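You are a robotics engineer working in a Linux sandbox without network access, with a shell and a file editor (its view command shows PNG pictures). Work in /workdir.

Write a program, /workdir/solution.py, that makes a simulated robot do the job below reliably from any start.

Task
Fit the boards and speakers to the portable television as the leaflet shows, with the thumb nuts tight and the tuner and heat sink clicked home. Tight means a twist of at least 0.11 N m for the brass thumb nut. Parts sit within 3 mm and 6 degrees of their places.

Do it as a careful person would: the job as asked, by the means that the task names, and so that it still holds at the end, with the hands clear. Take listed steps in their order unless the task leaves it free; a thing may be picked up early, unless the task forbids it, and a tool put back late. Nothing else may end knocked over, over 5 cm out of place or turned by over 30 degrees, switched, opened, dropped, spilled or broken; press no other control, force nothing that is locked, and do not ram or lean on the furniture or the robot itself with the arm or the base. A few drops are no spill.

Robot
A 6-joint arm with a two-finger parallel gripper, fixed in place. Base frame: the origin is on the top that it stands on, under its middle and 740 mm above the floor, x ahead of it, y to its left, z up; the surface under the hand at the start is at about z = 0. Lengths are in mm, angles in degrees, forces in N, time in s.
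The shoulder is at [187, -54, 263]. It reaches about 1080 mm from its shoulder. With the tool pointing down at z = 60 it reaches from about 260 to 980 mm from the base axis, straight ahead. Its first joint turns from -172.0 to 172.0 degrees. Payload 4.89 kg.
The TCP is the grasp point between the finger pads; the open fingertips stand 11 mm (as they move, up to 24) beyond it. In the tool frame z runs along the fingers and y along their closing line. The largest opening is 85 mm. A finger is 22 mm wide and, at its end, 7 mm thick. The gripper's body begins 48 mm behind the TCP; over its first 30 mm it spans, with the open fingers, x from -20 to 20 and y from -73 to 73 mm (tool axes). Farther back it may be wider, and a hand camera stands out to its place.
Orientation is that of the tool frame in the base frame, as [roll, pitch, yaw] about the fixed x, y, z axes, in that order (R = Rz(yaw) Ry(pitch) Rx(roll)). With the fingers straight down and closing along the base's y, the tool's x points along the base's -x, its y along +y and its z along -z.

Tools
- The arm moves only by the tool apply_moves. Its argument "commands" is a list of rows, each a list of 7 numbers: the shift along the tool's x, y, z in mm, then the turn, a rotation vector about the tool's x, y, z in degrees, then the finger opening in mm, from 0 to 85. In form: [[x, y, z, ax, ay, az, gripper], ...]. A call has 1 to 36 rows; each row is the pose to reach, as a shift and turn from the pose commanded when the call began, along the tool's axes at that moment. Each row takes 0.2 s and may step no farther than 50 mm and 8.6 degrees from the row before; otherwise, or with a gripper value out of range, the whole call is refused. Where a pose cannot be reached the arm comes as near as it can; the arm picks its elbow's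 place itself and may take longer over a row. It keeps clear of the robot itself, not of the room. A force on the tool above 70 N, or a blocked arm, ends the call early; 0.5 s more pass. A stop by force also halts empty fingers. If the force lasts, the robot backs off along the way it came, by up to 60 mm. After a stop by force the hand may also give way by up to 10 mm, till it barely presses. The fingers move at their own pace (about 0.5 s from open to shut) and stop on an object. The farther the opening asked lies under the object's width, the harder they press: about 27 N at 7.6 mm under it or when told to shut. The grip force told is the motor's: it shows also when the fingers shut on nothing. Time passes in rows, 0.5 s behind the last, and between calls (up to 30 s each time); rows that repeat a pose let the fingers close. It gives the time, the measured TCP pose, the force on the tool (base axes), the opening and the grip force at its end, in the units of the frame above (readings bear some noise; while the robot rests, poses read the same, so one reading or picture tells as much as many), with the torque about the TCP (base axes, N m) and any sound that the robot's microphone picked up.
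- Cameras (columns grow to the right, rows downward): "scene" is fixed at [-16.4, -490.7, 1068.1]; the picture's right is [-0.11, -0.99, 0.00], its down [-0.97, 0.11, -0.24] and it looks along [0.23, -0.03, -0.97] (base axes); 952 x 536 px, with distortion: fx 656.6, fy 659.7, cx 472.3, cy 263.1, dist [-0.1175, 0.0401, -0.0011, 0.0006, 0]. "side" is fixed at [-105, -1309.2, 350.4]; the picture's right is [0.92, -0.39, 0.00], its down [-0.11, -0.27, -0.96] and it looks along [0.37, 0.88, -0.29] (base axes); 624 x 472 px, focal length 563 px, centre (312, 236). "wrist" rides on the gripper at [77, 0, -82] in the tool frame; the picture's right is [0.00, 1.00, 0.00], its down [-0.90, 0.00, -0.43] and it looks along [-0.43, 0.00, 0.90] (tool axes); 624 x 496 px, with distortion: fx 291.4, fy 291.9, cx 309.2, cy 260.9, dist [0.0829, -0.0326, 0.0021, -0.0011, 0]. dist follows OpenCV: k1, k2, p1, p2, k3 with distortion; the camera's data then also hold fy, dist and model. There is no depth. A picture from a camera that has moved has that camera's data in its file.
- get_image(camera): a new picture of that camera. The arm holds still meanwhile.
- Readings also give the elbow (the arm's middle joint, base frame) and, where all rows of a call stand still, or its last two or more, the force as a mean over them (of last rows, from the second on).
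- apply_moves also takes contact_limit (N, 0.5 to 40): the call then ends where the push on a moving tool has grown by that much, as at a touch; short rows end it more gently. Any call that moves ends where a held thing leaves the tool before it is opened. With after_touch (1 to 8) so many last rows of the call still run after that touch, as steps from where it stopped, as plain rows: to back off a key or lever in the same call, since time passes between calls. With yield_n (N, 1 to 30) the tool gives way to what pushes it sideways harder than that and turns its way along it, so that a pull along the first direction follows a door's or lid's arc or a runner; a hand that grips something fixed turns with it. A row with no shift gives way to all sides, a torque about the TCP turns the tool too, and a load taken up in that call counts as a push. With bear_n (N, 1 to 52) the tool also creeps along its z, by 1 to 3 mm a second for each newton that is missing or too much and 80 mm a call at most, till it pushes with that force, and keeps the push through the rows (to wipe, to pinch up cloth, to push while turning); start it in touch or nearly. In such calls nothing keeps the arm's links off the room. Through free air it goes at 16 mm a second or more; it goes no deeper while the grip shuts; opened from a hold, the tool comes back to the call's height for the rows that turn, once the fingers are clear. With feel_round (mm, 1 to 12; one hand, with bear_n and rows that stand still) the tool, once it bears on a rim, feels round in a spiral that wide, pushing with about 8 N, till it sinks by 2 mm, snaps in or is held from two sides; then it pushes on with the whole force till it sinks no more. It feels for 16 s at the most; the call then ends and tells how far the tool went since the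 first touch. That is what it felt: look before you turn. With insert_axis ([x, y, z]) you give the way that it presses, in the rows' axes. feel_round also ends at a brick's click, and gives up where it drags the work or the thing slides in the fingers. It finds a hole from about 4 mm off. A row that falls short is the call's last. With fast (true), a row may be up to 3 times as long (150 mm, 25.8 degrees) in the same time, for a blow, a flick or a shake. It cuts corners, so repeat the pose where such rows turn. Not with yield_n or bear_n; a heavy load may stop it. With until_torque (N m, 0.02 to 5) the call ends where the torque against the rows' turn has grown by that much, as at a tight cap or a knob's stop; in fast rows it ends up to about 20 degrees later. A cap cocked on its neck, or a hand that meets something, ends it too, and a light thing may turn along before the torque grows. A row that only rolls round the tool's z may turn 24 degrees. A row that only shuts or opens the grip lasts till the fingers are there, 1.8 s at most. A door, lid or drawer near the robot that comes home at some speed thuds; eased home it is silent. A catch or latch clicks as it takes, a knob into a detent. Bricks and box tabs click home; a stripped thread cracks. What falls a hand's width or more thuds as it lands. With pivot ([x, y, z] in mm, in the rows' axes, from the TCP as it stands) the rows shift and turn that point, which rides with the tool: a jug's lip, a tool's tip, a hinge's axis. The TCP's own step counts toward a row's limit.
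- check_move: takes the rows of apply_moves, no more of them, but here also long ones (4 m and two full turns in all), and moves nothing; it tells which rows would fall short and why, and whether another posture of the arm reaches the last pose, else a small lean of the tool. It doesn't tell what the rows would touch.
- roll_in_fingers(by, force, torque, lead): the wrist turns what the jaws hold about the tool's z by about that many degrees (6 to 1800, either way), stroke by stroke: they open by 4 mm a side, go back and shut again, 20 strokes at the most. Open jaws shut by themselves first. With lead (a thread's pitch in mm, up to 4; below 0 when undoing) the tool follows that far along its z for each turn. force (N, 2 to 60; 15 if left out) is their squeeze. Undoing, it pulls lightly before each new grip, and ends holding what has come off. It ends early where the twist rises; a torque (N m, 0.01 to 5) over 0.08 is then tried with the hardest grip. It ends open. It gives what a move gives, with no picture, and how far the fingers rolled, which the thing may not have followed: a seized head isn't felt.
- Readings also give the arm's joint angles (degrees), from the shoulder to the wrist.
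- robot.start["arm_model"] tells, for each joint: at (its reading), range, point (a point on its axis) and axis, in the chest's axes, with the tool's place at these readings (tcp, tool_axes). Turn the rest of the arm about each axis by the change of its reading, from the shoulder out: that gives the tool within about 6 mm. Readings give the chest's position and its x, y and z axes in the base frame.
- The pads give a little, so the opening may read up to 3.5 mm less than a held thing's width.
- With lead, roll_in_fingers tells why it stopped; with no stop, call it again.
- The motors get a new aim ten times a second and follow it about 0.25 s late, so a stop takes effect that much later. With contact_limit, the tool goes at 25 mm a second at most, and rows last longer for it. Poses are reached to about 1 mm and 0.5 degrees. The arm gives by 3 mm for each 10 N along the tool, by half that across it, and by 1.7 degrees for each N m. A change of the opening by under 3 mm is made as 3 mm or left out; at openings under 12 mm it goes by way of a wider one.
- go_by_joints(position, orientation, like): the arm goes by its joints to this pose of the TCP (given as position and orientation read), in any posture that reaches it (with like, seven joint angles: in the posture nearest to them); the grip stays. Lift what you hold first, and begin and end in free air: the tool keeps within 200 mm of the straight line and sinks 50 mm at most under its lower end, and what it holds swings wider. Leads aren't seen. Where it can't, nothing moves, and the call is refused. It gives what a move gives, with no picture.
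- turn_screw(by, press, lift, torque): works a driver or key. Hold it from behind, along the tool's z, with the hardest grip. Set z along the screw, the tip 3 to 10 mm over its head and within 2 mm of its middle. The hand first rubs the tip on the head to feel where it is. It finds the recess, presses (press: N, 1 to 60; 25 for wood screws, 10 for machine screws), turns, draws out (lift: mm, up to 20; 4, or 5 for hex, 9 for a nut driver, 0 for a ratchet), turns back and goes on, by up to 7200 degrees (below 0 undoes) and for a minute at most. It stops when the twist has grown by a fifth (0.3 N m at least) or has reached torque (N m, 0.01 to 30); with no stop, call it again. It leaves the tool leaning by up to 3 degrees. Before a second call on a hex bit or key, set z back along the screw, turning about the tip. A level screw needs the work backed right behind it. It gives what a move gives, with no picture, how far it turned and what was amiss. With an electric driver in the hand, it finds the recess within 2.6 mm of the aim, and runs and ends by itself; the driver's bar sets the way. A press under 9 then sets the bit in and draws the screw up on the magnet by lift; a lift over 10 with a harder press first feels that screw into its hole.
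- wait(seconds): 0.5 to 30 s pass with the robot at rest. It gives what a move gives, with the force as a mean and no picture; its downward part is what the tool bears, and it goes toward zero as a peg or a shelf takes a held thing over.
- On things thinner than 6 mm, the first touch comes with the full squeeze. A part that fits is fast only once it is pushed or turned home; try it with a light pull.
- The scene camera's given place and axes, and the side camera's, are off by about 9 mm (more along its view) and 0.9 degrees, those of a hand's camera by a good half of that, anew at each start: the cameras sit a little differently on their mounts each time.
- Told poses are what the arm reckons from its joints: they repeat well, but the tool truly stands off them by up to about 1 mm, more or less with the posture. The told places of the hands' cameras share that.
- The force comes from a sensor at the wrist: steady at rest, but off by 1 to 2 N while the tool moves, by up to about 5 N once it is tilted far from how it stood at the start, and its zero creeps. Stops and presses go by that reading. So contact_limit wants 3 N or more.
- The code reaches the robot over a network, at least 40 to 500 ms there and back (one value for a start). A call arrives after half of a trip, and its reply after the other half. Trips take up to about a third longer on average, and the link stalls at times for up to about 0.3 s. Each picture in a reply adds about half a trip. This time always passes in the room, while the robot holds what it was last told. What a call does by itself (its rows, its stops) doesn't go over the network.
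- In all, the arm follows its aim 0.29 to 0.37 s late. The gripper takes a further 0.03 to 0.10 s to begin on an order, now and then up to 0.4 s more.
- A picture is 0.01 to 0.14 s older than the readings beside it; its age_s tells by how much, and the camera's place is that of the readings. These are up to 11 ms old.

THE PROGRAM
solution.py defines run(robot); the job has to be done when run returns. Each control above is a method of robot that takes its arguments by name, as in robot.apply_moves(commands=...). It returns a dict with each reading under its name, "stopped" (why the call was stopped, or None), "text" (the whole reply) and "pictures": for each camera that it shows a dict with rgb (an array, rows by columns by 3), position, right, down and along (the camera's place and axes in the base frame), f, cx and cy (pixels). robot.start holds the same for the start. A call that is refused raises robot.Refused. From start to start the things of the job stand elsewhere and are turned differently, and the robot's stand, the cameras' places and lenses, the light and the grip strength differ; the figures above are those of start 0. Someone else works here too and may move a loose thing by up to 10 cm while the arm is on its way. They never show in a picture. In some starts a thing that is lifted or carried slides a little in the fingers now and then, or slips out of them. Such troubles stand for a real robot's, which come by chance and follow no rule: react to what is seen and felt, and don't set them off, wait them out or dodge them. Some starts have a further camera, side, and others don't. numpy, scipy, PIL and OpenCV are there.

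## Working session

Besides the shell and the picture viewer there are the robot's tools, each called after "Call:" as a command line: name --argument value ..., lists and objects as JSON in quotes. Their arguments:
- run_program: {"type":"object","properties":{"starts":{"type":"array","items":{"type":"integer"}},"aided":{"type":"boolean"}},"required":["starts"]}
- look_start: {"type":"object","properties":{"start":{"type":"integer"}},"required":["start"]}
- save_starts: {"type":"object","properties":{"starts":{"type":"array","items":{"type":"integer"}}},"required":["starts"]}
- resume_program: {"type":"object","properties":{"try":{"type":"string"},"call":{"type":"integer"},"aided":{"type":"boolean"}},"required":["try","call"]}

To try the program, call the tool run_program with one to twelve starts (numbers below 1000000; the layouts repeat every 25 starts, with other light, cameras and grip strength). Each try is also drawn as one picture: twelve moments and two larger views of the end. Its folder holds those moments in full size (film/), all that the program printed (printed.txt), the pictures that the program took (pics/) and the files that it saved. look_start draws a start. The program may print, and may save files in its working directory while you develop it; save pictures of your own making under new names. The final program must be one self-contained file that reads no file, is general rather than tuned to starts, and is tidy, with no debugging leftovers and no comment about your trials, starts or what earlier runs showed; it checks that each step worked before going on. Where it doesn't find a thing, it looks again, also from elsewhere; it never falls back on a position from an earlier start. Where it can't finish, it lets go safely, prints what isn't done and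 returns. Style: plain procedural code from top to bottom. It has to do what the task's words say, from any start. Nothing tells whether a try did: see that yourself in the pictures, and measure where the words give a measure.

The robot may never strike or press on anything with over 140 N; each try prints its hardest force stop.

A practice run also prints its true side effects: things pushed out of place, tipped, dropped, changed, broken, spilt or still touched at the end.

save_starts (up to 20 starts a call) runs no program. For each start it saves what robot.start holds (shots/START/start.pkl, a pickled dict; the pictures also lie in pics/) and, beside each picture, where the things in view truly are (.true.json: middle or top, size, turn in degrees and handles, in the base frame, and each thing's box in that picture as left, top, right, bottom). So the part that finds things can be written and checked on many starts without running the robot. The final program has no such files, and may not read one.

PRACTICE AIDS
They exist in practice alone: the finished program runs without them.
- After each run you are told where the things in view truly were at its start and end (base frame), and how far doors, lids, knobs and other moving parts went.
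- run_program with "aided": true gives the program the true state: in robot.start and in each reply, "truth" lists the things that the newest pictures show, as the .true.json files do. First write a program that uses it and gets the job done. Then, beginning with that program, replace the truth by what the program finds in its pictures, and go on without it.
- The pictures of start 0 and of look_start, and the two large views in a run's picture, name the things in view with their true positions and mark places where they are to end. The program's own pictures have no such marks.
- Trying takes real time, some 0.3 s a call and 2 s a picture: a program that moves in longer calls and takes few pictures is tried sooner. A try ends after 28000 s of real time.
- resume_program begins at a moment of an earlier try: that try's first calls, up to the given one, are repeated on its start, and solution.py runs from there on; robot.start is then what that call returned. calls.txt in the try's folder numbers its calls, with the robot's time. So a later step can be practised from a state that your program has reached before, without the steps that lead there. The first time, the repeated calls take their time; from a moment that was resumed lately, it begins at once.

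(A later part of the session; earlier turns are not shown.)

```bash
cd /workdir && cat src/c_fit.py src/d_arm.py
```

```text
# ---------------------------------------------------------------- pictures and edge fitting

def edge_directions(log):
    """The doubled angle of the edge at each pixel, as a vector that is about 1 long on a clear edge."""
    dx, dy = cv2.Sobel(log, -1, 1, 0, scale=1 / 8), cv2.Sobel(log, -1, 0, 1, scale=1 / 8)
    ones = np.ones((1, 3), np.float32)
    xx, yy, xy = (cv2.transform(square, ones) for square in (dx * dx, dy * dy, dx * dy))
    return np.dstack([xx - yy, 2 * xy]) / (xx + yy + 0.06 ** 2)[..., None]


def make_view(picture, eye, screens=()):
    """A picture with its lens, the camera's pose and the things that ride in front of the camera."""
    rgb = cv2.GaussianBlur(picture["rgb"].astype(np.float32), (0, 0), 0.6)
    log = np.log(rgb + 10)
    return Bag(rgb=rgb, log=log, grain=edge_directions(log), eye=eye, screens=list(screens),
               focus=np.array([picture["f"], picture.get("fy", picture["f"])]),
               centre=np.array([picture["cx"], picture["cy"]]), lens=picture.get("dist", np.zeros(5)))


def project(view, points):
    q = (points - view.eye[:3, 3]) @ view.eye[:3, :3]
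    depth = np.maximum(q[..., 2], 1e-3)
    x, y = q[..., 0] / depth, q[..., 1] / depth
    k1, k2, p1, p2 = view.lens[:4]
    r = np.minimum(x * x + y * y, 2.2)
    s = 1 + r * (k1 + r * k2) + 2 * (p1 * y + p2 * x)
    return np.stack([x * s + p2 * r, y * s + p1 * r], -1) * view.focus + view.centre


def sample(image, pixels):
    return cv2.remap(image, np.clip(pixels, -9, 9999).astype(np.float32), None, cv2.INTER_LINEAR)


def hidden(points, eye, model, pose):
    """Which points the model's solids hide from the eye."""
    local = inv(pose)
    points = carry(local, points)
    rays = carry(local, eye) - points
    result = np.zeros(len(points), bool)
    for normals, offsets in model.hulls:
        rate = rays @ normals.T + 1e-9
        reach = (offsets - 0.1 - points @ normals.T) / rate
        result |= np.where(rate < 0, reach, 0).max(1) < np.where(rate > 0, reach, 1).min(1)
    return result


def shown(view, points, others=()):
    """Which points lie in the picture with neither the hand nor the other things in front of them."""
    pixels = project(view, points)
    keep = np.all((pixels > 3) & (pixels < np.subtract(view.rgb.shape[1::-1], 4)), 1)
    for model, pose in [*view.screens, *others]:
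        keep[keep] = ~hidden(points[keep], view.eye[:3, 3], model, pose)
    return keep


def edges_seen(model, pose, view, others=()):
    """The model's edge samples that the view shows: their numbers, pixels and inward normals."""
    sight = carry(inv(pose), view.eye[:3, 3]) - model.points
    face, other = (sight * model.face).sum(1) > 0, (sight * model.other).sum(1) > 0
    seen = np.flatnonzero((face != other) | (face & model.crease))
    points = carry(pose, model.points[seen])
    pixels = project(view, points)
    along = project(view, carry(pose, model.points[seen] + 0.1 * model.along[seen])) - pixels
    keep = shown(view, points, [(model, pose), *others])
    normals = along[:, ::-1] * [1, -1] / (norm(along, axis=1)[:, None] + 1e-9)
    return seen[keep], pixels[keep], normals[keep]


def find_edges(view, pixels, normals, signs, reach):
    """How far along each normal the best edge lies in the picture, and how clear it is (0 to 1)."""
    steps = np.arange(-reach - 1, reach + 1.1, 0.5)
    profile = sample(view.rgb, pixels[:, None] + normals[:, None] * steps[:, None])
    slope = (profile[:, 2:] - profile[:, :-2]) / (profile.mean((1, 2), keepdims=True) + 10)
    strength = norm(slope, axis=2) * (signs[:, None] * slope.sum(2) >= 0)
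    before, here, after = strength[:, :-2], strength[:, 1:-1], strength[:, 2:]
    clear = here ** 2 / (here ** 2 + 0.06 ** 2) * (here > before) * (here >= after)
    best = (clear * here ** 0.3 * np.exp(-0.7 * (steps[2:-2] / reach) ** 2)).argmax(1)
    before, here, after, clear = (a[np.arange(len(best)), best] for a in (before, here, after, clear))
    return steps[2:-2][best] + 0.25 * np.clip((after - before) / (2 * here - before - after + 1e-6), -1, 1), clear


def adjust(model, views, arrange, slack, reaches, others=()):
    """Edge fit over free numbers. arrange(numbers) gives the model's pose and each view's camera pose.

    slack is how far each number is likely to lie from zero. Returns the numbers and the share of edges that agree.
    """
    slack = np.array(slack, float)
    numbers, support = np.zeros(len(slack)), 0.0

    def arranged(values):
        pose, eyes = arrange(values)
        return pose, [Bag(**{**vars(view), "eye": eye}) for view, eye in zip(views, eyes)]

    for reach in reaches:
        pose, current = arranged(numbers)
        nudged = [arranged(numbers + 0.01 * unit) for unit in np.eye(len(slack))]
        rows = []
        for k, view in enumerate(current):
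            seen, pixels, normals = edges_seen(model, pose, view, others)
            if len(seen):
                offsets, clear = find_edges(view, pixels, normals, model.sign[seen], reach)
                rates = [((project(v[k], carry(p, model.points[seen])) - pixels) * normals).sum(1) / 0.01 for p, v in nudged]
                rows.append(np.c_[offsets, clear, model.weight[seen], np.transpose(rates) * slack])
        if sum(map(len, rows)) < 8:
            return numbers, 0.0
        table = np.concatenate(rows)
        (offsets, clear, weights), rates = table[:, :3].T, table[:, 3:]
        step = np.zeros(len(slack))
        for width in np.geomspace(reach, reach / 4, 4):
            trust = weights * clear / (1 + ((offsets - rates @ step) / width) ** 2) ** 2
            step = np.linalg.solve((rates.T * trust) @ rates + np.eye(len(slack)),
                                   (rates.T * trust) @ offsets - numbers / np.maximum(slack, 1e-9))
        numbers = numbers + step * slack
        support = np.average(clear * np.exp(-(offsets - rates @ step) ** 4), weights=weights)
    return numbers, support


def fit(model, pose, views, slack, reaches=(4, 3, 2, 1.5), others=(), frame=None):
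    """Refine a pose; slack holds its likely error along and about its own axes, or those of the frame."""
    frame = pose if frame is None else frame
    eyes, within = [view.eye for view in views], inv(frame) @ pose
    numbers, support = adjust(model, views, lambda n: (frame @ to_pose(n) @ within, eyes), slack, reaches, others)
    return frame @ to_pose(numbers) @ within, support


def best_of(fits):
    return max(fits, key=lambda result: result[1], default=(None, 0.0))


def scan(model, poses, view, span, step):
    """Slide each pose over a level grid. Returns (score, pose) for each, the best match of edge directions first."""
    line = np.arange(-span, span + step / 2, step)
    grid = np.array([(x, y, 0) for x in line for y in line])
    grain = cv2.GaussianBlur(view.grain, (0, 0), max(0.6 * step * view.focus[0] / norm(poses[0][:3, 3] - view.eye[:3, 3]), 0.3))
    results = []
    for pose in poses:
        seen, _, normals = edges_seen(model, pose, view)
        scores = np.zeros(len(grid))
        if len(seen):
            wanted = np.c_[normals[:, 0] ** 2 - normals[:, 1] ** 2, 2 * normals.prod(1)] * model.weight[seen, None]
            found = sample(grain, project(view, carry(pose, model.points[seen]) + grid[:, None]))
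            scores = (found * wanted).sum((1, 2)) / (model.weight[seen].sum() + 0.15 * model.weight.sum())
        results.append((scores.max(), shift(*grid[scores.argmax()]) @ pose))
    return sorted(results, key=lambda result: -result[0])


# ---------------------------------------------------------------- spotting things by outline and colour

def likeness(colours, ranges):
    """How well colours (redness, blueness, brightness) lie within ranges, from 0 to 1."""
    low, high = np.transpose(ranges).astype(np.float32)
    return np.clip(np.minimum(colours - low, high - colours).min(-1) / 0.12 + 0.5, 0, 1)


def make_map(view, height, span, pitch, others):
    """The picture laid flat on a level plane round the place that the camera looks at, with colours and edge directions."""
    ahead = view.eye[:3, :3] @ [0, -0.2, 1]
    middle = view.eye[:3, 3] + ahead * (height - view.eye[2, 3]) / min(ahead[2], -0.6)
    ticks = np.arange(-span, span, pitch, dtype=np.float32)
    points = np.dstack([*np.meshgrid(ticks + middle[0], ticks + middle[1]), np.full((len(ticks),) * 2, height)])
    log = sample(view.log, project(view, points))
    coarse = points[2::4, 2::4]
    visible = shown(view, coarse.reshape(-1, 3), others).reshape(coarse.shape[:2])
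    level = log.mean(2)
    usual = np.median(level[2::4, 2::4][visible]) if visible.any() else 0
    colours = np.dstack([log[..., 0] - log[..., 1] - state.white[0], log[..., 2] - log[..., 1] - state.white[1], level - usual])
    return Bag(view=view, points=points, pitch=pitch, colours=colours.astype(np.float32), grain=edge_directions(log),
               visible=cv2.resize(visible.astype(np.float32), level.shape))


def make_look(outlines, height, pitch, yaws, colour, patches=None):
    """How a thing's top looks: its outlines, and its colour within the first of them or within the patches."""
    return Bag(outlines=outlines, height=height, pitch=pitch, yaws=yaws, colour=colour, patches=patches or outlines[:1])


def spot(look, flat, most):
    """The likeliest poses of a thing on a map: where its top's outline and its colour both match."""
    shrink = max(1, round(look.pitch / flat.pitch))
    pitch = shrink * flat.pitch
    colour, grain, points = (cv2.resize(image, None, fx=1 / shrink, fy=1 / shrink, interpolation=cv2.INTER_AREA) for image in
                             (likeness(flat.colours, look.colour) * flat.visible, flat.grain, flat.points))
    grain = cv2.split(cv2.GaussianBlur(grain, (0, 0), 0.7))
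    model = make_model([mark(outline, 0) for outline in look.outlines], pitch)
    size = int(norm(model.points, axis=1).max() / pitch) + 3
    best, best_yaw = np.zeros_like(colour), np.zeros_like(colour)
    for yaw in look.yaws:
        spin = turn(z=yaw)
        face, edges = np.zeros((2 * size + 1,) * 2, np.float32), np.zeros((2, 2 * size + 1, 2 * size + 1), np.float32)
        for outline in look.patches:
            cv2.fillPoly(face, [np.round(16 * (outline @ spin[:2, :2].T / pitch + size)).astype(np.int32)], 1.0, shift=4)
        x, y = np.round(carry(spin, model.points)[:, :2] / pitch + size).astype(int).T
        a, b = carry(spin, model.along)[:, :2].T
        for kernel, wanted in zip(edges, (b * b - a * a, -2 * a * b)):
            np.add.at(kernel, (y, x), wanted / len(wanted))
        score = sum(map(correlate, grain, edges)) * np.maximum(correlate(colour, face / face.sum()), 0)
        best_yaw[score > best] = yaw
        best = np.maximum(best, score)
    found = []
    while len(found) < most and best.max() > 0.08:
        y, x = np.unravel_index(best.argmax(), best.shape)
        found.append(Bag(score=best[y, x], point=points[y, x], yaw=best_yaw[y, x]))
        cv2.circle(best, (int(x), int(y)), int(0.7 * size), 0, -1)
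    return found


def correlate(image, kernel):
    return cv2.filter2D(image, -1, kernel, borderType=cv2.BORDER_CONSTANT)


def along_sight(view, point, height):
    """Where the line of sight through a point meets another height."""
    eye = view.eye[:3, 3]
    return eye + (point - eye) * (height - eye[2]) / (point[2] - eye[2])


# ---------------------------------------------------------------- the arm and what it must keep clear of

SHOULDER = np.array([60.0, 0.0, 263.0])
UPPER, FORE, OFFSET, LINK, HAND = 425.0, 392.0, 133.5, 100.0, 242.0
LIMITS = np.array([[-167, -92, 9, -64, -150, -172], [167, 109, 156, 270, 150, 172]])
DOWN = np.diag([-1.0, 1.0, -1.0, 1.0])


def cross(a, b):
    return np.array([a[1] * b[2] - a[2] * b[1], a[2] * b[0] - a[0] * b[2], a[0] * b[1] - a[1] * b[0]])


def joints_for(tool, side):
    """Joint angles for a tool pose with the wrist bent to this side (1 or -1), or None."""
    z = tool[:3, 2]
    wrist = tool[:3, 3] - HAND * z - SHOULDER
    if norm(wrist[:2]) < OFFSET + 20:
        return None
    pan = np.arctan2(wrist[1], wrist[0]) - np.arcsin(OFFSET / norm(wrist[:2]))
    ahead, left = np.array([np.cos(pan), np.sin(pan), 0]), np.array([-np.sin(pan), np.cos(pan), 0])
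    if abs(z @ left) > 0.85:
        return None
    pitch = np.arctan2(-side * z @ ahead, -side * z[2])
    link = np.sin(pitch) * UP - np.cos(pitch) * ahead
    u, v = (wrist + LINK * link) @ ahead, (wrist + LINK * link)[2]
    bend = (u * u + v * v - UPPER ** 2 - FORE ** 2) / (2 * UPPER * FORE)
    if abs(bend) > 1:
        return None
    elbow = np.arccos(bend)
    lift = np.arctan2(u, v) - np.arctan2(FORE * np.sin(elbow), UPPER + FORE * bend)
    roll = np.arctan2(cross(link, tool[:3, 0]) @ z, link @ tool[:3, 0])
    joints = np.degrees([pan, lift, elbow, lift + elbow - pitch, side * np.arccos(z @ left), roll])
    joints[[0, 3]] = (joints[[0, 3]] + [180, 76]) % 360 - [180, 76]
    return joints if np.all((LIMITS[0] < joints) & (joints < LIMITS[1])) else None


def rod(a, b, radius, count):
    share = np.linspace(0, 1, count)[:, None]
    return np.c_[a + share * (b - a), np.full(count, radius)]


def arm_shape(joints):
    """The tool's pose and balls (x, y, z, radius) along the upper arm, the forearm and the wrist."""
    pan, lift, elbow, wrist_pitch, bend, roll = np.radians(joints)
    ahead, left = np.array([np.cos(pan), np.sin(pan), 0]), np.array([-np.sin(pan), np.cos(pan), 0])
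    knee = SHOULDER + UPPER * (np.sin(lift) * ahead + np.cos(lift) * UP)
    end = knee + FORE * (np.sin(lift + elbow) * ahead + np.cos(lift + elbow) * UP)
    pitch = lift + elbow - wrist_pitch
    link = np.sin(pitch) * UP - np.cos(pitch) * ahead
    wrist = end + OFFSET * left - LINK * link
    z = np.cos(bend) * left - np.sin(bend) * (np.sin(pitch) * ahead + np.cos(pitch) * UP)
    x = np.cos(roll) * link + np.sin(roll) * cross(z, link)
    tool = np.eye(4)
    tool[:3] = np.c_[x, cross(z, x), z, wrist + HAND * z]
    upper = np.r_[rod(SHOULDER - 150 * UP, SHOULDER + 20 * UP, 60, 6), rod(SHOULDER + 38 * left, SHOULDER + 158 * left, 60, 4),
                  rod(SHOULDER + 138 * left, knee + 138 * left, 50, 12)]
    fore = rod(knee + 7 * left, end + 7 * left, 40, 12)
    joint = np.r_[rod(end - 13 * left, end + 127 * left, 40, 4), rod(wrist + 110 * link, wrist, 40, 4),
                  rod(wrist - 20 * z, wrist + 60 * z, 40, 3)]
    return tool, upper, fore, joint


def finger_length(opening):
    """How far the fingertips stand beyond the TCP."""
    return np.sqrt(57.1 ** 2 - (opening / 2 - 4.9) ** 2) - 32.3


def hand_shape(opening):
    """Balls that fill the fingers, the gripper's body and the camera, in the tool's frame."""
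    tip, y = finger_length(opening), opening / 2
    finger = [(x, y + out, tip - 1.75, 1.75) for x in np.linspace(-9.25, 9.25, 5) for out in (1.75, 5.25)]
    finger += [(x, y + r, tip - back, r) for back, r in ((7, 3.5), (14, 3.5), (23, 6), (34, 7)) for x in (r - 11, 0, 11 - r)]
    finger += [(x, *rest) for x in (-7, 7) for rest in ((y + 11, tip - 50, 12), (y + 20, tip - 52, 12), (y / 2 + 12, -62, 12))]
    finger += [(0, y / 2 + 40, -62, 13), (0, 57, -80, 15)]
    body = [(0, 0, -105, 42), (0, 0, -145, 40), (82, 0, -100, 26), (55, 0, -122, 22), (-48, 0, -105, 22)]
    return np.r_[finger, np.multiply(finger, [1, -1, 1, 1]), body]


def hand_model(opening):
    """The parts of the hand that hide things from its camera."""
    tip, y = finger_length(opening), opening / 2
    fingers = [block(oblong(length, far - near, 0, side * (near + far) / 2), -100, end) for side in (-1, 1)
               for length, near, far, end in ((23, y, y + 9, tip + 0.5), (23, y, y + 14, tip - 18), (40, y, y + 36, tip - 36),
                                              (40, 8, y + 9, tip - 52))]
    return make_model(fingers + [block(oblong(80, 90), -160, -62)])


def place_balls(pose, balls):
    return np.c_[carry(pose, balls[:, :3]), balls[:, 3]]


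def pack_boxes(things):
    """The boxes of (model, pose) pairs as arrays in the base frame."""
    return Bag(middle=np.concatenate([carry(pose, model.boxes[:, :3]) for model, pose in things]),
               axes=np.array([pose[:3, :3] for model, pose in things for _ in model.boxes]),
               size=np.concatenate([model.boxes[:, 3:] for model, _ in things]))


def gap_to_boxes(balls, boxes, steep=1.0):
    """The least gap between balls and boxes; a gap above a box counts steep times."""
    local = np.abs((balls[None, :, :3] - boxes.middle[:, None]) @ boxes.axes)
    half, corner = boxes.size[:, None, :3], boxes.size[:, None, 3]
    beside = norm(np.maximum(local[..., :2] - half[..., :2] + corner[..., None], 0), axis=2) - corner - balls[:, 3]
    above = steep * (local[..., 2] - half[..., 2] - balls[:, 3])
    return (np.hypot(np.maximum(beside, 0), np.maximum(above, 0)) + np.minimum(np.maximum(beside, above), 0)).min()


def gap_between(a, b):
    return (norm(a[:, None, :3] - b[:, :3], axis=2) - a[:, None, 3] - b[:, 3]).min()


def clearance(joints, hand, boxes, steep=1.0):
    """The gap between arm and room, or below zero where the arm comes too near itself."""
    tool, upper, fore, wrist = arm_shape(joints)
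    hand = place_balls(tool, hand)
    own = min(gap_between(hand, np.r_[upper, fore]), gap_between(wrist, upper)) - 28
    return own if own < 0 else min(gap_to_boxes(hand, boxes, steep), gap_to_boxes(np.r_[fore - [0, 0, 0, 10], wrist + [0, 0, 0, 12]], boxes))
```

```bash
cd /workdir && cat src/e_move.py src/f_find.py
```

```text
# ---------------------------------------------------------------- moving

CRUISE = 80.0


def note(reply):
    """Keep a reply's readings."""
    state.reply = reply
    state.tool = shift(*reply["position"])
    state.tool[:3, :3] = Rotation.from_euler("xyz", reply["orientation"], degrees=True).as_matrix()
    state.joints = np.delete(reply["joint angles"], 2)
    state.side = 1 if state.joints[4] > 0 else -1


def rows_for(poses):
    origin = inv(state.aim)
    return [[*map(float, to_row(origin @ pose)), float(state.grip)] for pose in poses]


def stride(a, b, step=46.0):
    """How many rows the way from a to b needs."""
    row = to_row(inv(a) @ b)
    return max(norm(row[:3]) / step, norm(row[3:]) / 8)


def line(a, b, step=46.0):
    count = max(1, int(np.ceil(stride(a, b, step))))
    return [blend(a, b, k / count) for k in range(1, count + 1)]


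def follow(poses, **options):
    """Move through the poses, a row each. Returns whether the last was reached."""
    poses = list(poses)
    while poses:
        count = 1
        while count < min(len(poses), 36) and norm(to_row(inv(state.aim) @ poses[count])[3:]) < 170:
            count += 1
        note(state.robot.apply_moves(commands=rows_for(poses[:count]), **options))
        end, poses = poses[count - 1], poses[count:]
        if state.reply["stopped"] or stride(end, state.tool, 8) > 1:
            state.aim = state.tool
            return False
        loaded = options or norm(state.reply["contact_force"]) > 4
        state.aim = end if loaded else blend(end, state.tool, 0.4)
    return True


def go_straight(goal, step=46.0):
    return follow(line(state.aim, goal, step) + [goal])


def set_fingers(opening):
    state.grip = opening
    note(state.robot.apply_moves(commands=rows_for([state.aim])))
    return state.reply["opening"]


def things(without=None):
    """Model and pose of all that stands on the bench, the table first."""
    return state.fixtures + [(part.kind.model, part.pose) for part in state.parts if part is not without]


def obstacles(without=None):
    return pack_boxes(things(without))


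def load_shape(model, grip):
    """Small balls round a held thing's foot and top, in the tool's frame."""
    points = [box[:3] + (box[3:6] - 1) * corner for box in model.boxes
              for corner in product(np.linspace(-1, 1, 2 + int(box[3] / 12)), (-1, 1), (-1, 1))]
    return place_balls(inv(grip), np.c_[points, np.ones(len(points))])


def path_gap(poses, side, hand, boxes):
    """The least clearance along a path, or -1 where the arm cannot follow it."""
    least, last = np.inf, None
    for pose in poses:
        joints = joints_for(pose, side)
        if joints is None or last is not None and np.abs(joints - last).max() > 40:
            return -1.0
        least, last = min(least, clearance(joints, hand, boxes, 3)), joints
        if least < 0:
            break
    return least


def ways_up(pose, side, hand, boxes):
    """Paths from a pose to cruising height and above, sliding out from under an overhang where needed."""
    balls = place_balls(pose, hand)
    rise = max(CRUISE - (balls[:, 2] - balls[:, 3]).min(), 0)
    slides = [(0, 0)] + [(far * np.cos(a), far * np.sin(a)) for far in (50, 90) for a in np.radians(range(0, 360, 45))]
    for slide in slides:
        corners = [pose, shift(0, 0, 20) @ pose, shift(*slide, 20) @ pose] if any(slide) else [pose]
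        corners.append(shift(*slide, max(rise, 20 * any(slide))) @ pose)
        checked = [p for a, b in zip(corners, corners[1:]) for p in line(a, b, 12)]
        if path_gap(checked[1:], side, hand, boxes) > (6 if any(slide) else 1):
            break
    else:
        return []
    ways = [corners]
    for extra in (50, 110, 180, 260):
        top = shift(0, 0, extra) @ corners[-1]
        if path_gap(line(ways[-1][-1], top), side, hand, boxes) < 8:
            break
        ways.append(corners[:-1] + [top])
    return ways


def swing(stops, hand, boxes, margin):
    """Tool poses along straight lines in joint space, or None where these come too low or too near something."""
    poses = []
    for a, b in zip(stops, stops[1:]):
        count = int(max(stride(arm_shape(a)[0], arm_shape(b)[0]), np.abs(b - a).max() / 10)) + 1
        while True:
            steps = np.linspace(a, b, count + 1)
            tools = [arm_shape(joints)[0] for joints in steps]
            longest = max(map(stride, tools, tools[1:]))
            if longest <= 1:
                break
            count = int(count * longest) + 1
        for joints, tool in zip(steps[1:], tools[1:]):
            balls = place_balls(tool, hand)
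            if (balls[:, 2] - balls[:, 3]).min() < CRUISE - 5 or clearance(joints, hand, boxes) < margin:
                return None
        poses += tools[1:]
    return poses


def find_route(start, goal, side, hand, boxes):
    """Rows from start to goal: up, across and down, if need be by way of a raised, drawn-in posture."""
    ups, downs = ways_up(start, side, hand, boxes), ways_up(goal, side, hand, boxes)
    pairs = sorted(product(range(len(ups)), range(len(downs))), key=sum)
    for drawn_in in [None, (-5, 115, 110), (-15, 105, 90)] if side > 0 else [None, (14, 116, -50), (20, 100, -60)]:
        for up, down in ((ups[i], downs[k]) for i, k in pairs):
            a, b = joints_for(up[-1], side), joints_for(down[-1], side)
            if a is None or b is None:
                continue
            middle = [np.array([end[0], *drawn_in, 90 * side, end[5]]) for end in (a, b)] if drawn_in else []
            margin = np.clip(0.8 * min(clearance(end, hand, boxes) for end in (a, b)), 2, 20)
            across = swing([a, *middle, b], hand, boxes, margin)
            if across:
                legs = [[p for a, b in zip(way, way[1:]) if stride(a, b) > 0.01 for p in line(a, b) + [b]] for way in (up, down[::-1])]
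                return legs[0] + across + across[-1:] + legs[1]
    return None


def in_reach(poses):
    """The robot's own verdict on a path."""
    picked = poses[::-1][::len(poses) // 36 + 1][::-1]
    return "fall short" not in state.robot.check_move(commands=rows_for(picked))["text"]


def change_side(hand, boxes):
    """Flip the wrist to its other posture, over the most open place."""
    spots = [turn(z=pan) @ shift(400, 0, 240) @ DOWN for pan in range(-130, 131, 10)]
    spots = [shift(*SHOULDER[:2]) @ spot for spot in spots]
    room = [min(gap_to_boxes(np.array([[*spot[:2, 3], 480, 290]]), boxes), 60) - 0.1 * apart(spot, state.tool) for spot in spots]
    for k in np.argsort(room)[::-1][:4]:
        here = spots[k] @ turn(z=np.clip(state.joints[5], -120, 120) - joints_for(spots[k], state.side)[5])
        route = find_route(state.aim, here, state.side, hand, boxes)
        if route and in_reach(route) and follow(route):
            there = here @ turn(z=180)
            angles = Rotation.from_matrix(there[:3, :3]).as_euler("xyz", degrees=True)
            like = np.insert(joints_for(there, -state.side), 2, 0)
            try:
                note(state.robot.go_by_joints(position=there[:3, 3].tolist(), orientation=angles.tolist(), like=like.tolist()))
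            except state.robot.Refused:
                continue
            state.aim = state.tool
            return


def travel(goal, side, opening=None):
    """Bring the tool to a pose by a clear way. Returns whether it got there."""
    hand = np.r_[hand_shape(state.reply["opening"]), hand_shape(state.grip if opening is None else opening)]
    if state.held:
        hand = np.r_[hand, load_shape(state.held.kind.model, state.held.grip)]
    boxes = obstacles()
    if side != state.side:
        change_side(hand, boxes)
    route = side == state.side and find_route(state.aim, goal, side, hand, boxes)
    if not route or not in_reach(route):
        return False
    state.grip = state.grip if opening is None else opening
    return follow(route)


def effort(joints, origin):
    """About how many seconds lie between two postures."""
    return np.abs(joints - origin).max() / 40 + 15 * (joints[4] * origin[4] < 0)


def snap():
    """A picture from the hand's camera, placed by the tool's reading and the camera's mount."""
    picture = state.robot.get_image(camera="wrist")["pictures"]["wrist"]
    told = camera_pose(picture)
    told[:3, 3] = carry(state.tool, state.lens_place)
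    view = make_view(picture, told @ state.mount, [(hand_model(state.reply["opening"]), state.tool)])
    view.told = told
    return view


def camera_pose(picture):
    pose = shift(*picture["position"])
    pose[:3, :3] = Rotation.from_matrix(np.transpose([picture["right"], picture["down"], picture["along"]])).as_matrix()
    return pose


def look_at(point, distance, near=None):
    """A picture of a point from about straight above it, or from as steep a side as the arm allows."""
    near = state.joints if near is None else near
    aim = np.append(state.lens_place + distance * np.array([-0.16, 0, 0.99]), 1)
    hand, boxes = hand_shape(state.grip), obstacles()
    sight = pack_boxes(state.fixtures[1:])
    first = heading(arm_shape(near)[0] @ DOWN)
    options = []
    for lean, yaw, side in product((0, 15, -15, 30, -30, 45), range(0, 360, 30), (1, -1)):
        axes = turn(z=first + yaw) @ turn(y=-lean) @ DOWN
        tool = shift(*(point - (axes @ aim)[:3])) @ axes
        joints = joints_for(tool, side)
        if joints is not None:
            options.append((effort(joints, near) + abs(lean) / 5, len(options), tool, joints, side))
    for _, _, tool, joints, side in sorted(options):
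        ray = rod(carry(tool, state.lens_place), point + 45 * UP, 8, 12)
        if clearance(joints, hand, boxes) > 20 and gap_to_boxes(ray, sight) > 0 and travel(tool, side):
            return snap()
    return None


# ---------------------------------------------------------------- the television and the hand camera's mount

TV_LOOK = make_look([oblong(340, 224)], PLATE, 5, range(0, 180, 2), [(0.35, 1.4), (-1.2, 0.1), (-2, 2)],
                    [oblong(6, 50, x) for x in (-178, 178)])


def find_tv():
    """Look round from high up till a picture shows the television. Returns whether it was found."""
    outward = state.tool[:2, 3] - SHOULDER[:2]
    go_straight(shift(*outward * min(560 / norm(outward) - 1, 0), max(430 - state.tool[2, 3], 0)) @ state.aim)
    first = np.degrees(np.arctan2(outward[1], outward[0]))
    for lean, pan in product((10, 30), sorted(range(-80, 101, 30), key=lambda pan: abs(pan - 0.6 * first))):
        if not travel(shift(*SHOULDER[:2]) @ turn(z=pan) @ shift(380, 0, 440) @ turn(y=-lean) @ DOWN, 1, 85):
            continue
        view, fits = snap(), []
        for found, flip in product(spot(TV_LOOK, make_map(view, PLATE, 600, 2.5, state.fixtures), 2), BOTH):
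            guesses = [shift(*along_sight(view, found.point, PLATE + z) - PLATE * UP) @ turn(z=found.yaw + flip + angle)
                       for z in (-10, 0, 10) for angle in (-2, 0, 2)]
            fits.append(fit(TV, scan(TV, guesses, view, 20, 2.5)[0][1], [view], [5, 5, 8, 0.5, 0.5, 2], others=state.fixtures))
        pose, support = best_of(fits)
        log("tv", pan, [round(s, 2) for p, s in fits])
        if support > 0.65:
            place_room(shift(*pose[:2, 3]) @ turn(z=heading(pose)))
            return True
    return False


def place_room(tv, leaflet=None):
    """Put the bench's fixtures round the television. Till the leaflet is measured, it gets a wide berth."""
    cards = [tv @ shift(x, 150) @ LEAN for x in (-70, 70)] if leaflet is None else [leaflet]
    state.tv = tv
    state.fixtures = state.fixtures[:2] + [(TV, tv), (BENCH, tv), (CARD, tv @ shift(575, 170, 59) @ LEAN)]
    state.fixtures += [(CARD, card) for card in cards] + [(CARD_FOOT, card @ inv(LEAN)) for card in cards]


def fit_leaflet(view):
    guesses = [state.tv @ shift(x, 166) @ turn(z=yaw) @ LEAN for x in range(-125, 126, 50) for yaw in range(-9, 10, 3)]
    return best_of(fit(CARD, pose, [view], [5, 3, 2, 0.7, 1, 1], (6, 4, 3, 2)) for _, pose in scan(CARD, guesses, view, 24, 4)[:8])


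def find_leaflet():
    """Measure where the leaflet stands, so that the hand may work close to it."""
    for x in (0, 150, -150):
        view = look_at(carry(state.tv, (x, 90, 0)), 450)
        leaflet, support = fit_leaflet(view) if view else (None, 0)
        log("leaflet", support)
        if support > 0.85:
            place_room(state.tv, leaflet)
            return


def calibrate():
    """Spin the camera over the television to find the television's pose and the camera's mount."""
    views, found = [], []
    over = shift(*state.tv[:2, 3], 175) @ DOWN
    over = over @ turn(z=-joints_for(over @ turn(z=1), 1)[5])
    for roll in np.array([135, 45, -45, -135]) * (1 if state.joints[5] > 0 else -1):
        if travel(over @ turn(z=roll), 1, 85):
            view = snap()
            guesses = [shift(0, 0, z) @ state.tv @ turn(z=a) for z in (-7, 0, 7) for a in (-2, 0, 2)]
            pose, support = fit(TV, scan(TV, guesses, view, 27, 3)[0][1], [view], [3, 3, 5, 0.4, 0.4, 1], (6, 4, 3, 2, 1.5))
            log("cal", rp(pose), support)
            if support > 0.4:
                views.append(view)
                found.append(pose)
    if len(views) < 3:
        return False
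    rows = np.concatenate([np.c_[np.eye(3)[:, :2], -view.told[:3, :3]] for view in views])
    x, y, *offset = np.linalg.lstsq(rows, np.concatenate([pose[:3, 3] for pose in found]), rcond=None)[0]
    tv = shift(x, y) @ turn(z=heading(found[0]))

    def arrange(n):
        return tv @ shift(*n[:2]) @ turn(z=n[2]), [view.told @ shift(*offset) @ to_pose(n[3:]) for view in views]

    numbers, support = adjust(TV, views, arrange, [3, 3, 1, 4, 4, 4, 1, 1, 1], (5, 4, 3, 2, 1.5, 1.5))
    state.mount = shift(*offset) @ to_pose(numbers[3:])
    place_room(arrange(numbers)[0])
    plate = carry(state.tv, [(x, y, PLATE) for x in range(-90, 70, 10) for y in range(-90, 91, 10)])
    colours = np.concatenate([sample(view.log, project(view, plate[shown(view, plate)])[None])[0] for view in views])
    state.white = np.median(colours[:, [0, 2]] - colours[:, [1]], axis=0)
    log("calibrated", rp(state.tv), to_row(state.mount), support, state.white)
    return support > 0.5


def begin(robot):
    note(robot.start)
    state.robot, state.aim, state.grip, state.held = robot, state.tool, 85, None
    state.parts, state.lost, state.mount, state.white = [], None, np.eye(4), np.zeros(2)
    state.fixtures = [(TABLE, np.eye(4)), (STAND, np.eye(4))]
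    state.lens_place = carry(inv(state.tool), robot.start["pictures"]["wrist"]["position"])
```

```bash
cd /workdir && cat src/g_kinds.py src/h_see.py src/i_plan.py
```

```text
# ---------------------------------------------------------------- the kinds of parts

def pinches(width, floor, x=0.0, y=0.0, yaws=(0,), cost=0.0, leans=(0, 12, -12, 24, -24, 36, -36, 48, -48, 58, -58)):
    """Grips from above across a thing's y (turned by yaw), with the fingertips' lowest corner at the floor."""
    grips = []
    for yaw, lean, (play, tight) in product(yaws, leans, ((14, 0), (7, 6))):
        corner = np.sign(lean)
        tips = shift(x, y, floor + 5 * abs(np.sin(np.radians(lean)))) @ turn(z=yaw) @ turn(y=-lean) @ DOWN
        grips.append(Bag(pose=tips @ shift(-6 * corner, 0, -finger_length(width)), width=width, opening=min(width + play, 85),
                         release=width + play / 3 + 2, cost=cost + tight + 0.5 * abs(lean) + 4 * abs(corner)))
    return grips


def make_kind(name, count, model, turns, entry, clear, flips, look, grips):
    """turns: in how many ways it fits its place. entry: how far it slides on. clear: the least support of a sighting."""
    board, boxes = model.boxes[0, 5] < 1, pack_boxes([(model, np.eye(4))])
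    grips = [grip for grip in grips if gap_to_boxes(place_balls(grip.pose, hand_shape(grip.width + 4)), boxes) > 0.7]
    return Bag(name=name, count=count, model=model, look=look, grips=sorted(grips, key=lambda grip: grip.cost),
               spins=[turn(z=angle) for angle in np.arange(turns) * 360 / turns], entry=entry, clear=clear, flips=flips,
               board=int(board), radius=norm(model.points[:, :2], axis=1).max(),
               slack=np.array([4, 4, 8 * board, 10 * board, 5 * board, 5 * (turns < 3)]))


def edge_pinches(*places):
    return [grip for x in places for grip in pinches(56, -4, x, 0, BOTH, abs(x) / 5)]


ANY, GREY, DARK = (-3, 3), (-0.13, 0.16), (-0.25, 0.25)
BROWN_TINT, GREEN_TINT = [(0.07, 0.45), (-0.6, -0.15), ANY], [(-0.9, -0.18), (-0.5, 0), ANY]
ACROSS = (90, 270)
KINDS = Bag(
    brown=make_kind(
        "brown supply board", 1, BROWN, 1, 12, 0.72, BOTH, make_look([oblong(200, 56)], THICK, 3, range(0, 180, 3), BROWN_TINT),
        edge_pinches(0, 25, -25, 50, -50) + pinches(30, 12, 0, 0, ACROSS, 25) + pinches(22, 12, 0, 0, BOTH, 25)),
    green=make_kind(
        "green signal board", 1, GREEN, 1, 12, 0.6, BOTH, make_look([oblong(200, 56)], THICK, 3, range(0, 180, 3), GREEN_TINT),
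        edge_pinches(23, -23, 50, -50) + pinches(17.5, 4, 0, 21.7, ACROSS, 40) + pinches(13, 7, 0, 21.7, BOTH, 50)),
    speaker=make_kind(
        "slim speaker", 2, SPEAKER, 2, 10, 0.45, (0,), make_look([oval(62, 28), oblong(74, 34)], 24, 2, range(0, 180, 9), [GREY, GREY, (-2, 0.25)]),
        pinches(34, 8) + pinches(34, 8, 20, cost=20) + pinches(34, 8, -20, cost=20) + pinches(74, 15, 0, 0, (90,), 25)
        + pinches(18, 2, 52, cost=60) + pinches(18, 2, -52, cost=60)),
    tuner=make_kind(
        "tuner", 1, TUNER, 1, 5, 0.62, BOTH, make_look([oblong(35.7, 23.7)], 16, 2, range(0, 180, 12), [GREY, GREY, (0, 3)]),
        pinches(36, 7, 0, 0, ACROSS) + pinches(24, 7, 9, 0, BOTH, 15)),
    sink=make_kind(
        "heat sink", 1, SINK, 2, 5, 0.5, (0, 90), make_look([oblong(30, 30)], 18, 2, range(0, 90, 10), [DARK, DARK, (-3, -0.35)]),
        pinches(30, 8, 0, 0, (90,)) + pinches(30, 8, cost=5)),
    nut=make_kind(
        "brass thumb nut", 4, NUT, 24, 10.4, 0.78, (0,), make_look([disc(19.7)], 14, 1, [0], [(-0.12, 0.45), (-0.9, 0.1), (-0.6, 3)]),
        pinches(20, 6)),
    bush=make_kind(
        "blue bush", 4, BUSH, 24, 20, 0.68, (0,), make_look([disc(15)], 10, 1, [0], [(-0.8, -0.28), (0.33, 0.9), ANY]),
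        pinches(15, 2)),
    spacer=make_kind(
        "white spacer", 4, SPACER, 24, 24, 0.72, (0,), make_look([disc(13)], 12, 1, [0], [GREY, GREY, (0, 3)]),
        pinches(13, 2)))


# ---------------------------------------------------------------- finding the parts

def tints(view, points):
    """Redness and blueness at points, with 0 for brightness."""
    log = sample(view.log, project(view, points)[None])[0]
    return np.c_[log[:, [0, 2]] - log[:, [1]] - state.white, np.zeros(len(log))]


def right_way_round(kind, view, score, pose):
    """How likely a part is turned this way: the tuner tells by its brass socket, the heat sink by its fins."""
    if kind is KINDS.tuner:
        points = carry(pose, [(-8, y, z) for y in (-15, -18, -21) for z in (9, 11)])
        points = points[shown(view, points, [(TUNER_CASE, pose)])]
        return np.mean(tints(view, points) @ [1, -1, 0]) if len(points) else 0.25
    return scan(SINK_TOP, [pose], view, 0, 1)[0][0] if kind is KINDS.sink else score


def settle(kind, view, found, others):
    """Fit a kind's model to a spotted outline, which may be its top or its foot. Returns its pose and the support."""
    fits = []
    nudges = (-3, 0, 3) if len(kind.look.yaws) > 1 else (0,)
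    for rest, level in [(2, THICK), (16, THICK)] if kind.board else [(0, kind.look.height), (0, 3)]:
        place = shift(*along_sight(view, found.point, rest + level) - level * UP)
        ranked = [scan(kind.model, [place @ turn(z=found.yaw + flip + nudge) for nudge in nudges], view, 6 + 4.5 * kind.board, 1.5)[0]
                  for flip in kind.flips]
        ranked.sort(key=lambda result: -right_way_round(kind, view, *result))
        reaches = (6, 4, 3, 2, 1.5) if kind.board else (3, 2, 1.5)
        fits += [fit(kind.model, pose, [view], kind.slack, reaches, others) for _, pose in ranked[:1 + kind.board]]
    return best_of(fits)


def in_view(part, view, others, share, slant):
    """Whether at least this share of a part would show, at a slant from straight above of no more than this."""
    sight = view.eye[:3, 3] - part.pose[:3, 3]
    return norm(sight[:2]) < slant * sight[2] and shown(view, carry(part.pose, part.kind.model.points[::3]), others).mean() >= share


def on_a_board(kind, pose, view):
    """Whether a small thing is ringed by a board's colour, as the board's own components are."""
    ring = carry(pose, np.c_[np.r_[disc(2 * kind.radius + 14), disc(2 * kind.radius + 34)], np.full(48, 13)])
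    ring = ring[shown(view, ring, state.fixtures[1:])]
    colours = tints(view, ring) if len(ring) else np.zeros((1, 3))
    return np.mean(np.maximum(likeness(colours, BROWN_TINT), likeness(colours, GREEN_TINT))) > 0.35


def overlap(a, b):
    middle = np.array([[*carry(a.pose, a.kind.model.boxes[0, :3]), 5]])
    return gap_to_boxes(middle, pack_boxes([(b.kind.model, b.pose)]), 0.3) < 0


def sightings(view):
    """The loose parts that a view shows, the large kinds first."""
    height = view.eye[2, 3]
    flat = make_map(view, 13, 0.9 * height + 20, max(height / 290, 0.8), state.fixtures)
    parts = []
    for kind in vars(KINDS).values():
        for found in spot(kind.look, flat, 2 * kind.count):
            guess = Bag(kind=kind, pose=shift(*found.point[:2]))
            if any(overlap(guess, other) for other in parts) or kind.radius < 30 and on_a_board(kind, guess.pose, view):
                continue
            others = state.fixtures + [(other.kind.model, other.pose) for other in parts]
            pose, support = settle(kind, view, found, others[1:])
            part = Bag(kind=kind, pose=pose, support=support, score=found.score, trouble=0)
            if support * min(found.score / 0.35 + kind.board, 1) > kind.clear and in_view(part, view, others[1:], 0.7, 1.0) and not any(overlap(part, other) for other in parts):
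                parts.append(part)
    return parts


def take_stock(view):
    """Bring the list of loose parts up to date with a view."""
    seen = sightings(view)
    others = state.fixtures[1:] + [(part.kind.model, part.pose) for part in seen]
    state.parts = seen + [old for old in state.parts if not in_view(old, view, others, 0.95, 0.65)
                          and not any(overlap(old, new) or overlap(new, old) for new in seen)]


# ---------------------------------------------------------------- choosing a grip

APPROACH, HOVER = 55.0, 14.0


def stances(poses, away, hand, boxes):
    """The ways to stand at one of the poses and at its stand-off, each with a cost for tight room."""
    found = []
    for (k, pose), side in product(enumerate(poses), (1, -1)):
        joints = joints_for(pose, side)
        gap = -1 if joints is None else path_gap(line(away(pose), pose, 20)[::-1] + [away(pose)], side, hand, boxes)
        if gap > 0.8:
            found.append(Bag(number=k, pose=pose, side=side, joints=joints, cost=40 * np.exp(-gap / 2.5)))
    return found


def pick_stances(kind, pose, grip, boxes):
    return stances([pose @ spin @ grip.pose for spin in kind.spins], lambda tool: tool @ shift(0, 0, -APPROACH),
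                   np.r_[hand_shape(grip.opening), hand_shape(grip.width + 2)], boxes)


def place_stances(kind, goal, grip, boxes):
    return stances([goal @ spin @ grip.pose for spin in kind.spins], lambda tool: shift(0, 0, kind.entry + HOVER) @ tool,
                   hand_shape(grip.release), boxes)


def choose_grip(part, goal, boxes):
    """The cheapest grip that takes the part from where it lies and lets it be set at the goal, or None."""
    best = None
    for grip in part.kind.grips:
        if best and grip.cost + 8 > best.cost:
            break
        picks = pick_stances(part.kind, part.pose, grip, boxes)
        for pick, place in product(picks, place_stances(part.kind, goal, grip, boxes) if picks else []):
            cost = grip.cost + pick.cost + place.cost + effort(pick.joints, state.joints) + 2 * effort(place.joints, pick.joints)
            if not best or cost < best.cost:
                best = Bag(cost=cost, grip=grip, pick=pick, place=place, goal=goal)
    return best


def spare_places(part, boxes):
    """Free places on the table where the arm works well, the best first."""
    places = []
    for x, y in product(range(-480, 481, 40), range(-280, 121, 40)):
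        place = state.tv @ shift(x, y)
        room = gap_to_boxes(np.array([[*place[:2, 3], 2, 0]]), boxes) - part.kind.radius
        if room > 15:
            places.append((abs(norm(place[:2, 3] - SHOULDER[:2]) - 520) - 4 * min(room, 60), len(places), place))
    return [place for *_, place in sorted(places)]


def make_plan(part, goal):
    """A grip that brings the part to the goal, or else to a spare place from which a second grip will."""
    boxes = obstacles(part)
    plan = choose_grip(part, goal, boxes)
    grips = [] if plan else [grip for grip in part.kind.grips if pick_stances(part.kind, part.pose, grip, boxes)][:3]
    if grips:
        kind = Bag(**{**vars(part.kind), "grips": grips})
        for place, yaw in product(spare_places(part, pack_boxes(things(part)[1:]))[:6], range(0, 360 // len(kind.spins), 30)):
            plan = choose_grip(Bag(kind=kind, pose=part.pose), place @ turn(z=yaw), boxes)
            if plan and choose_grip(Bag(kind=part.kind, pose=plan.goal), goal, boxes):
                return plan
        return None
    return plan
```

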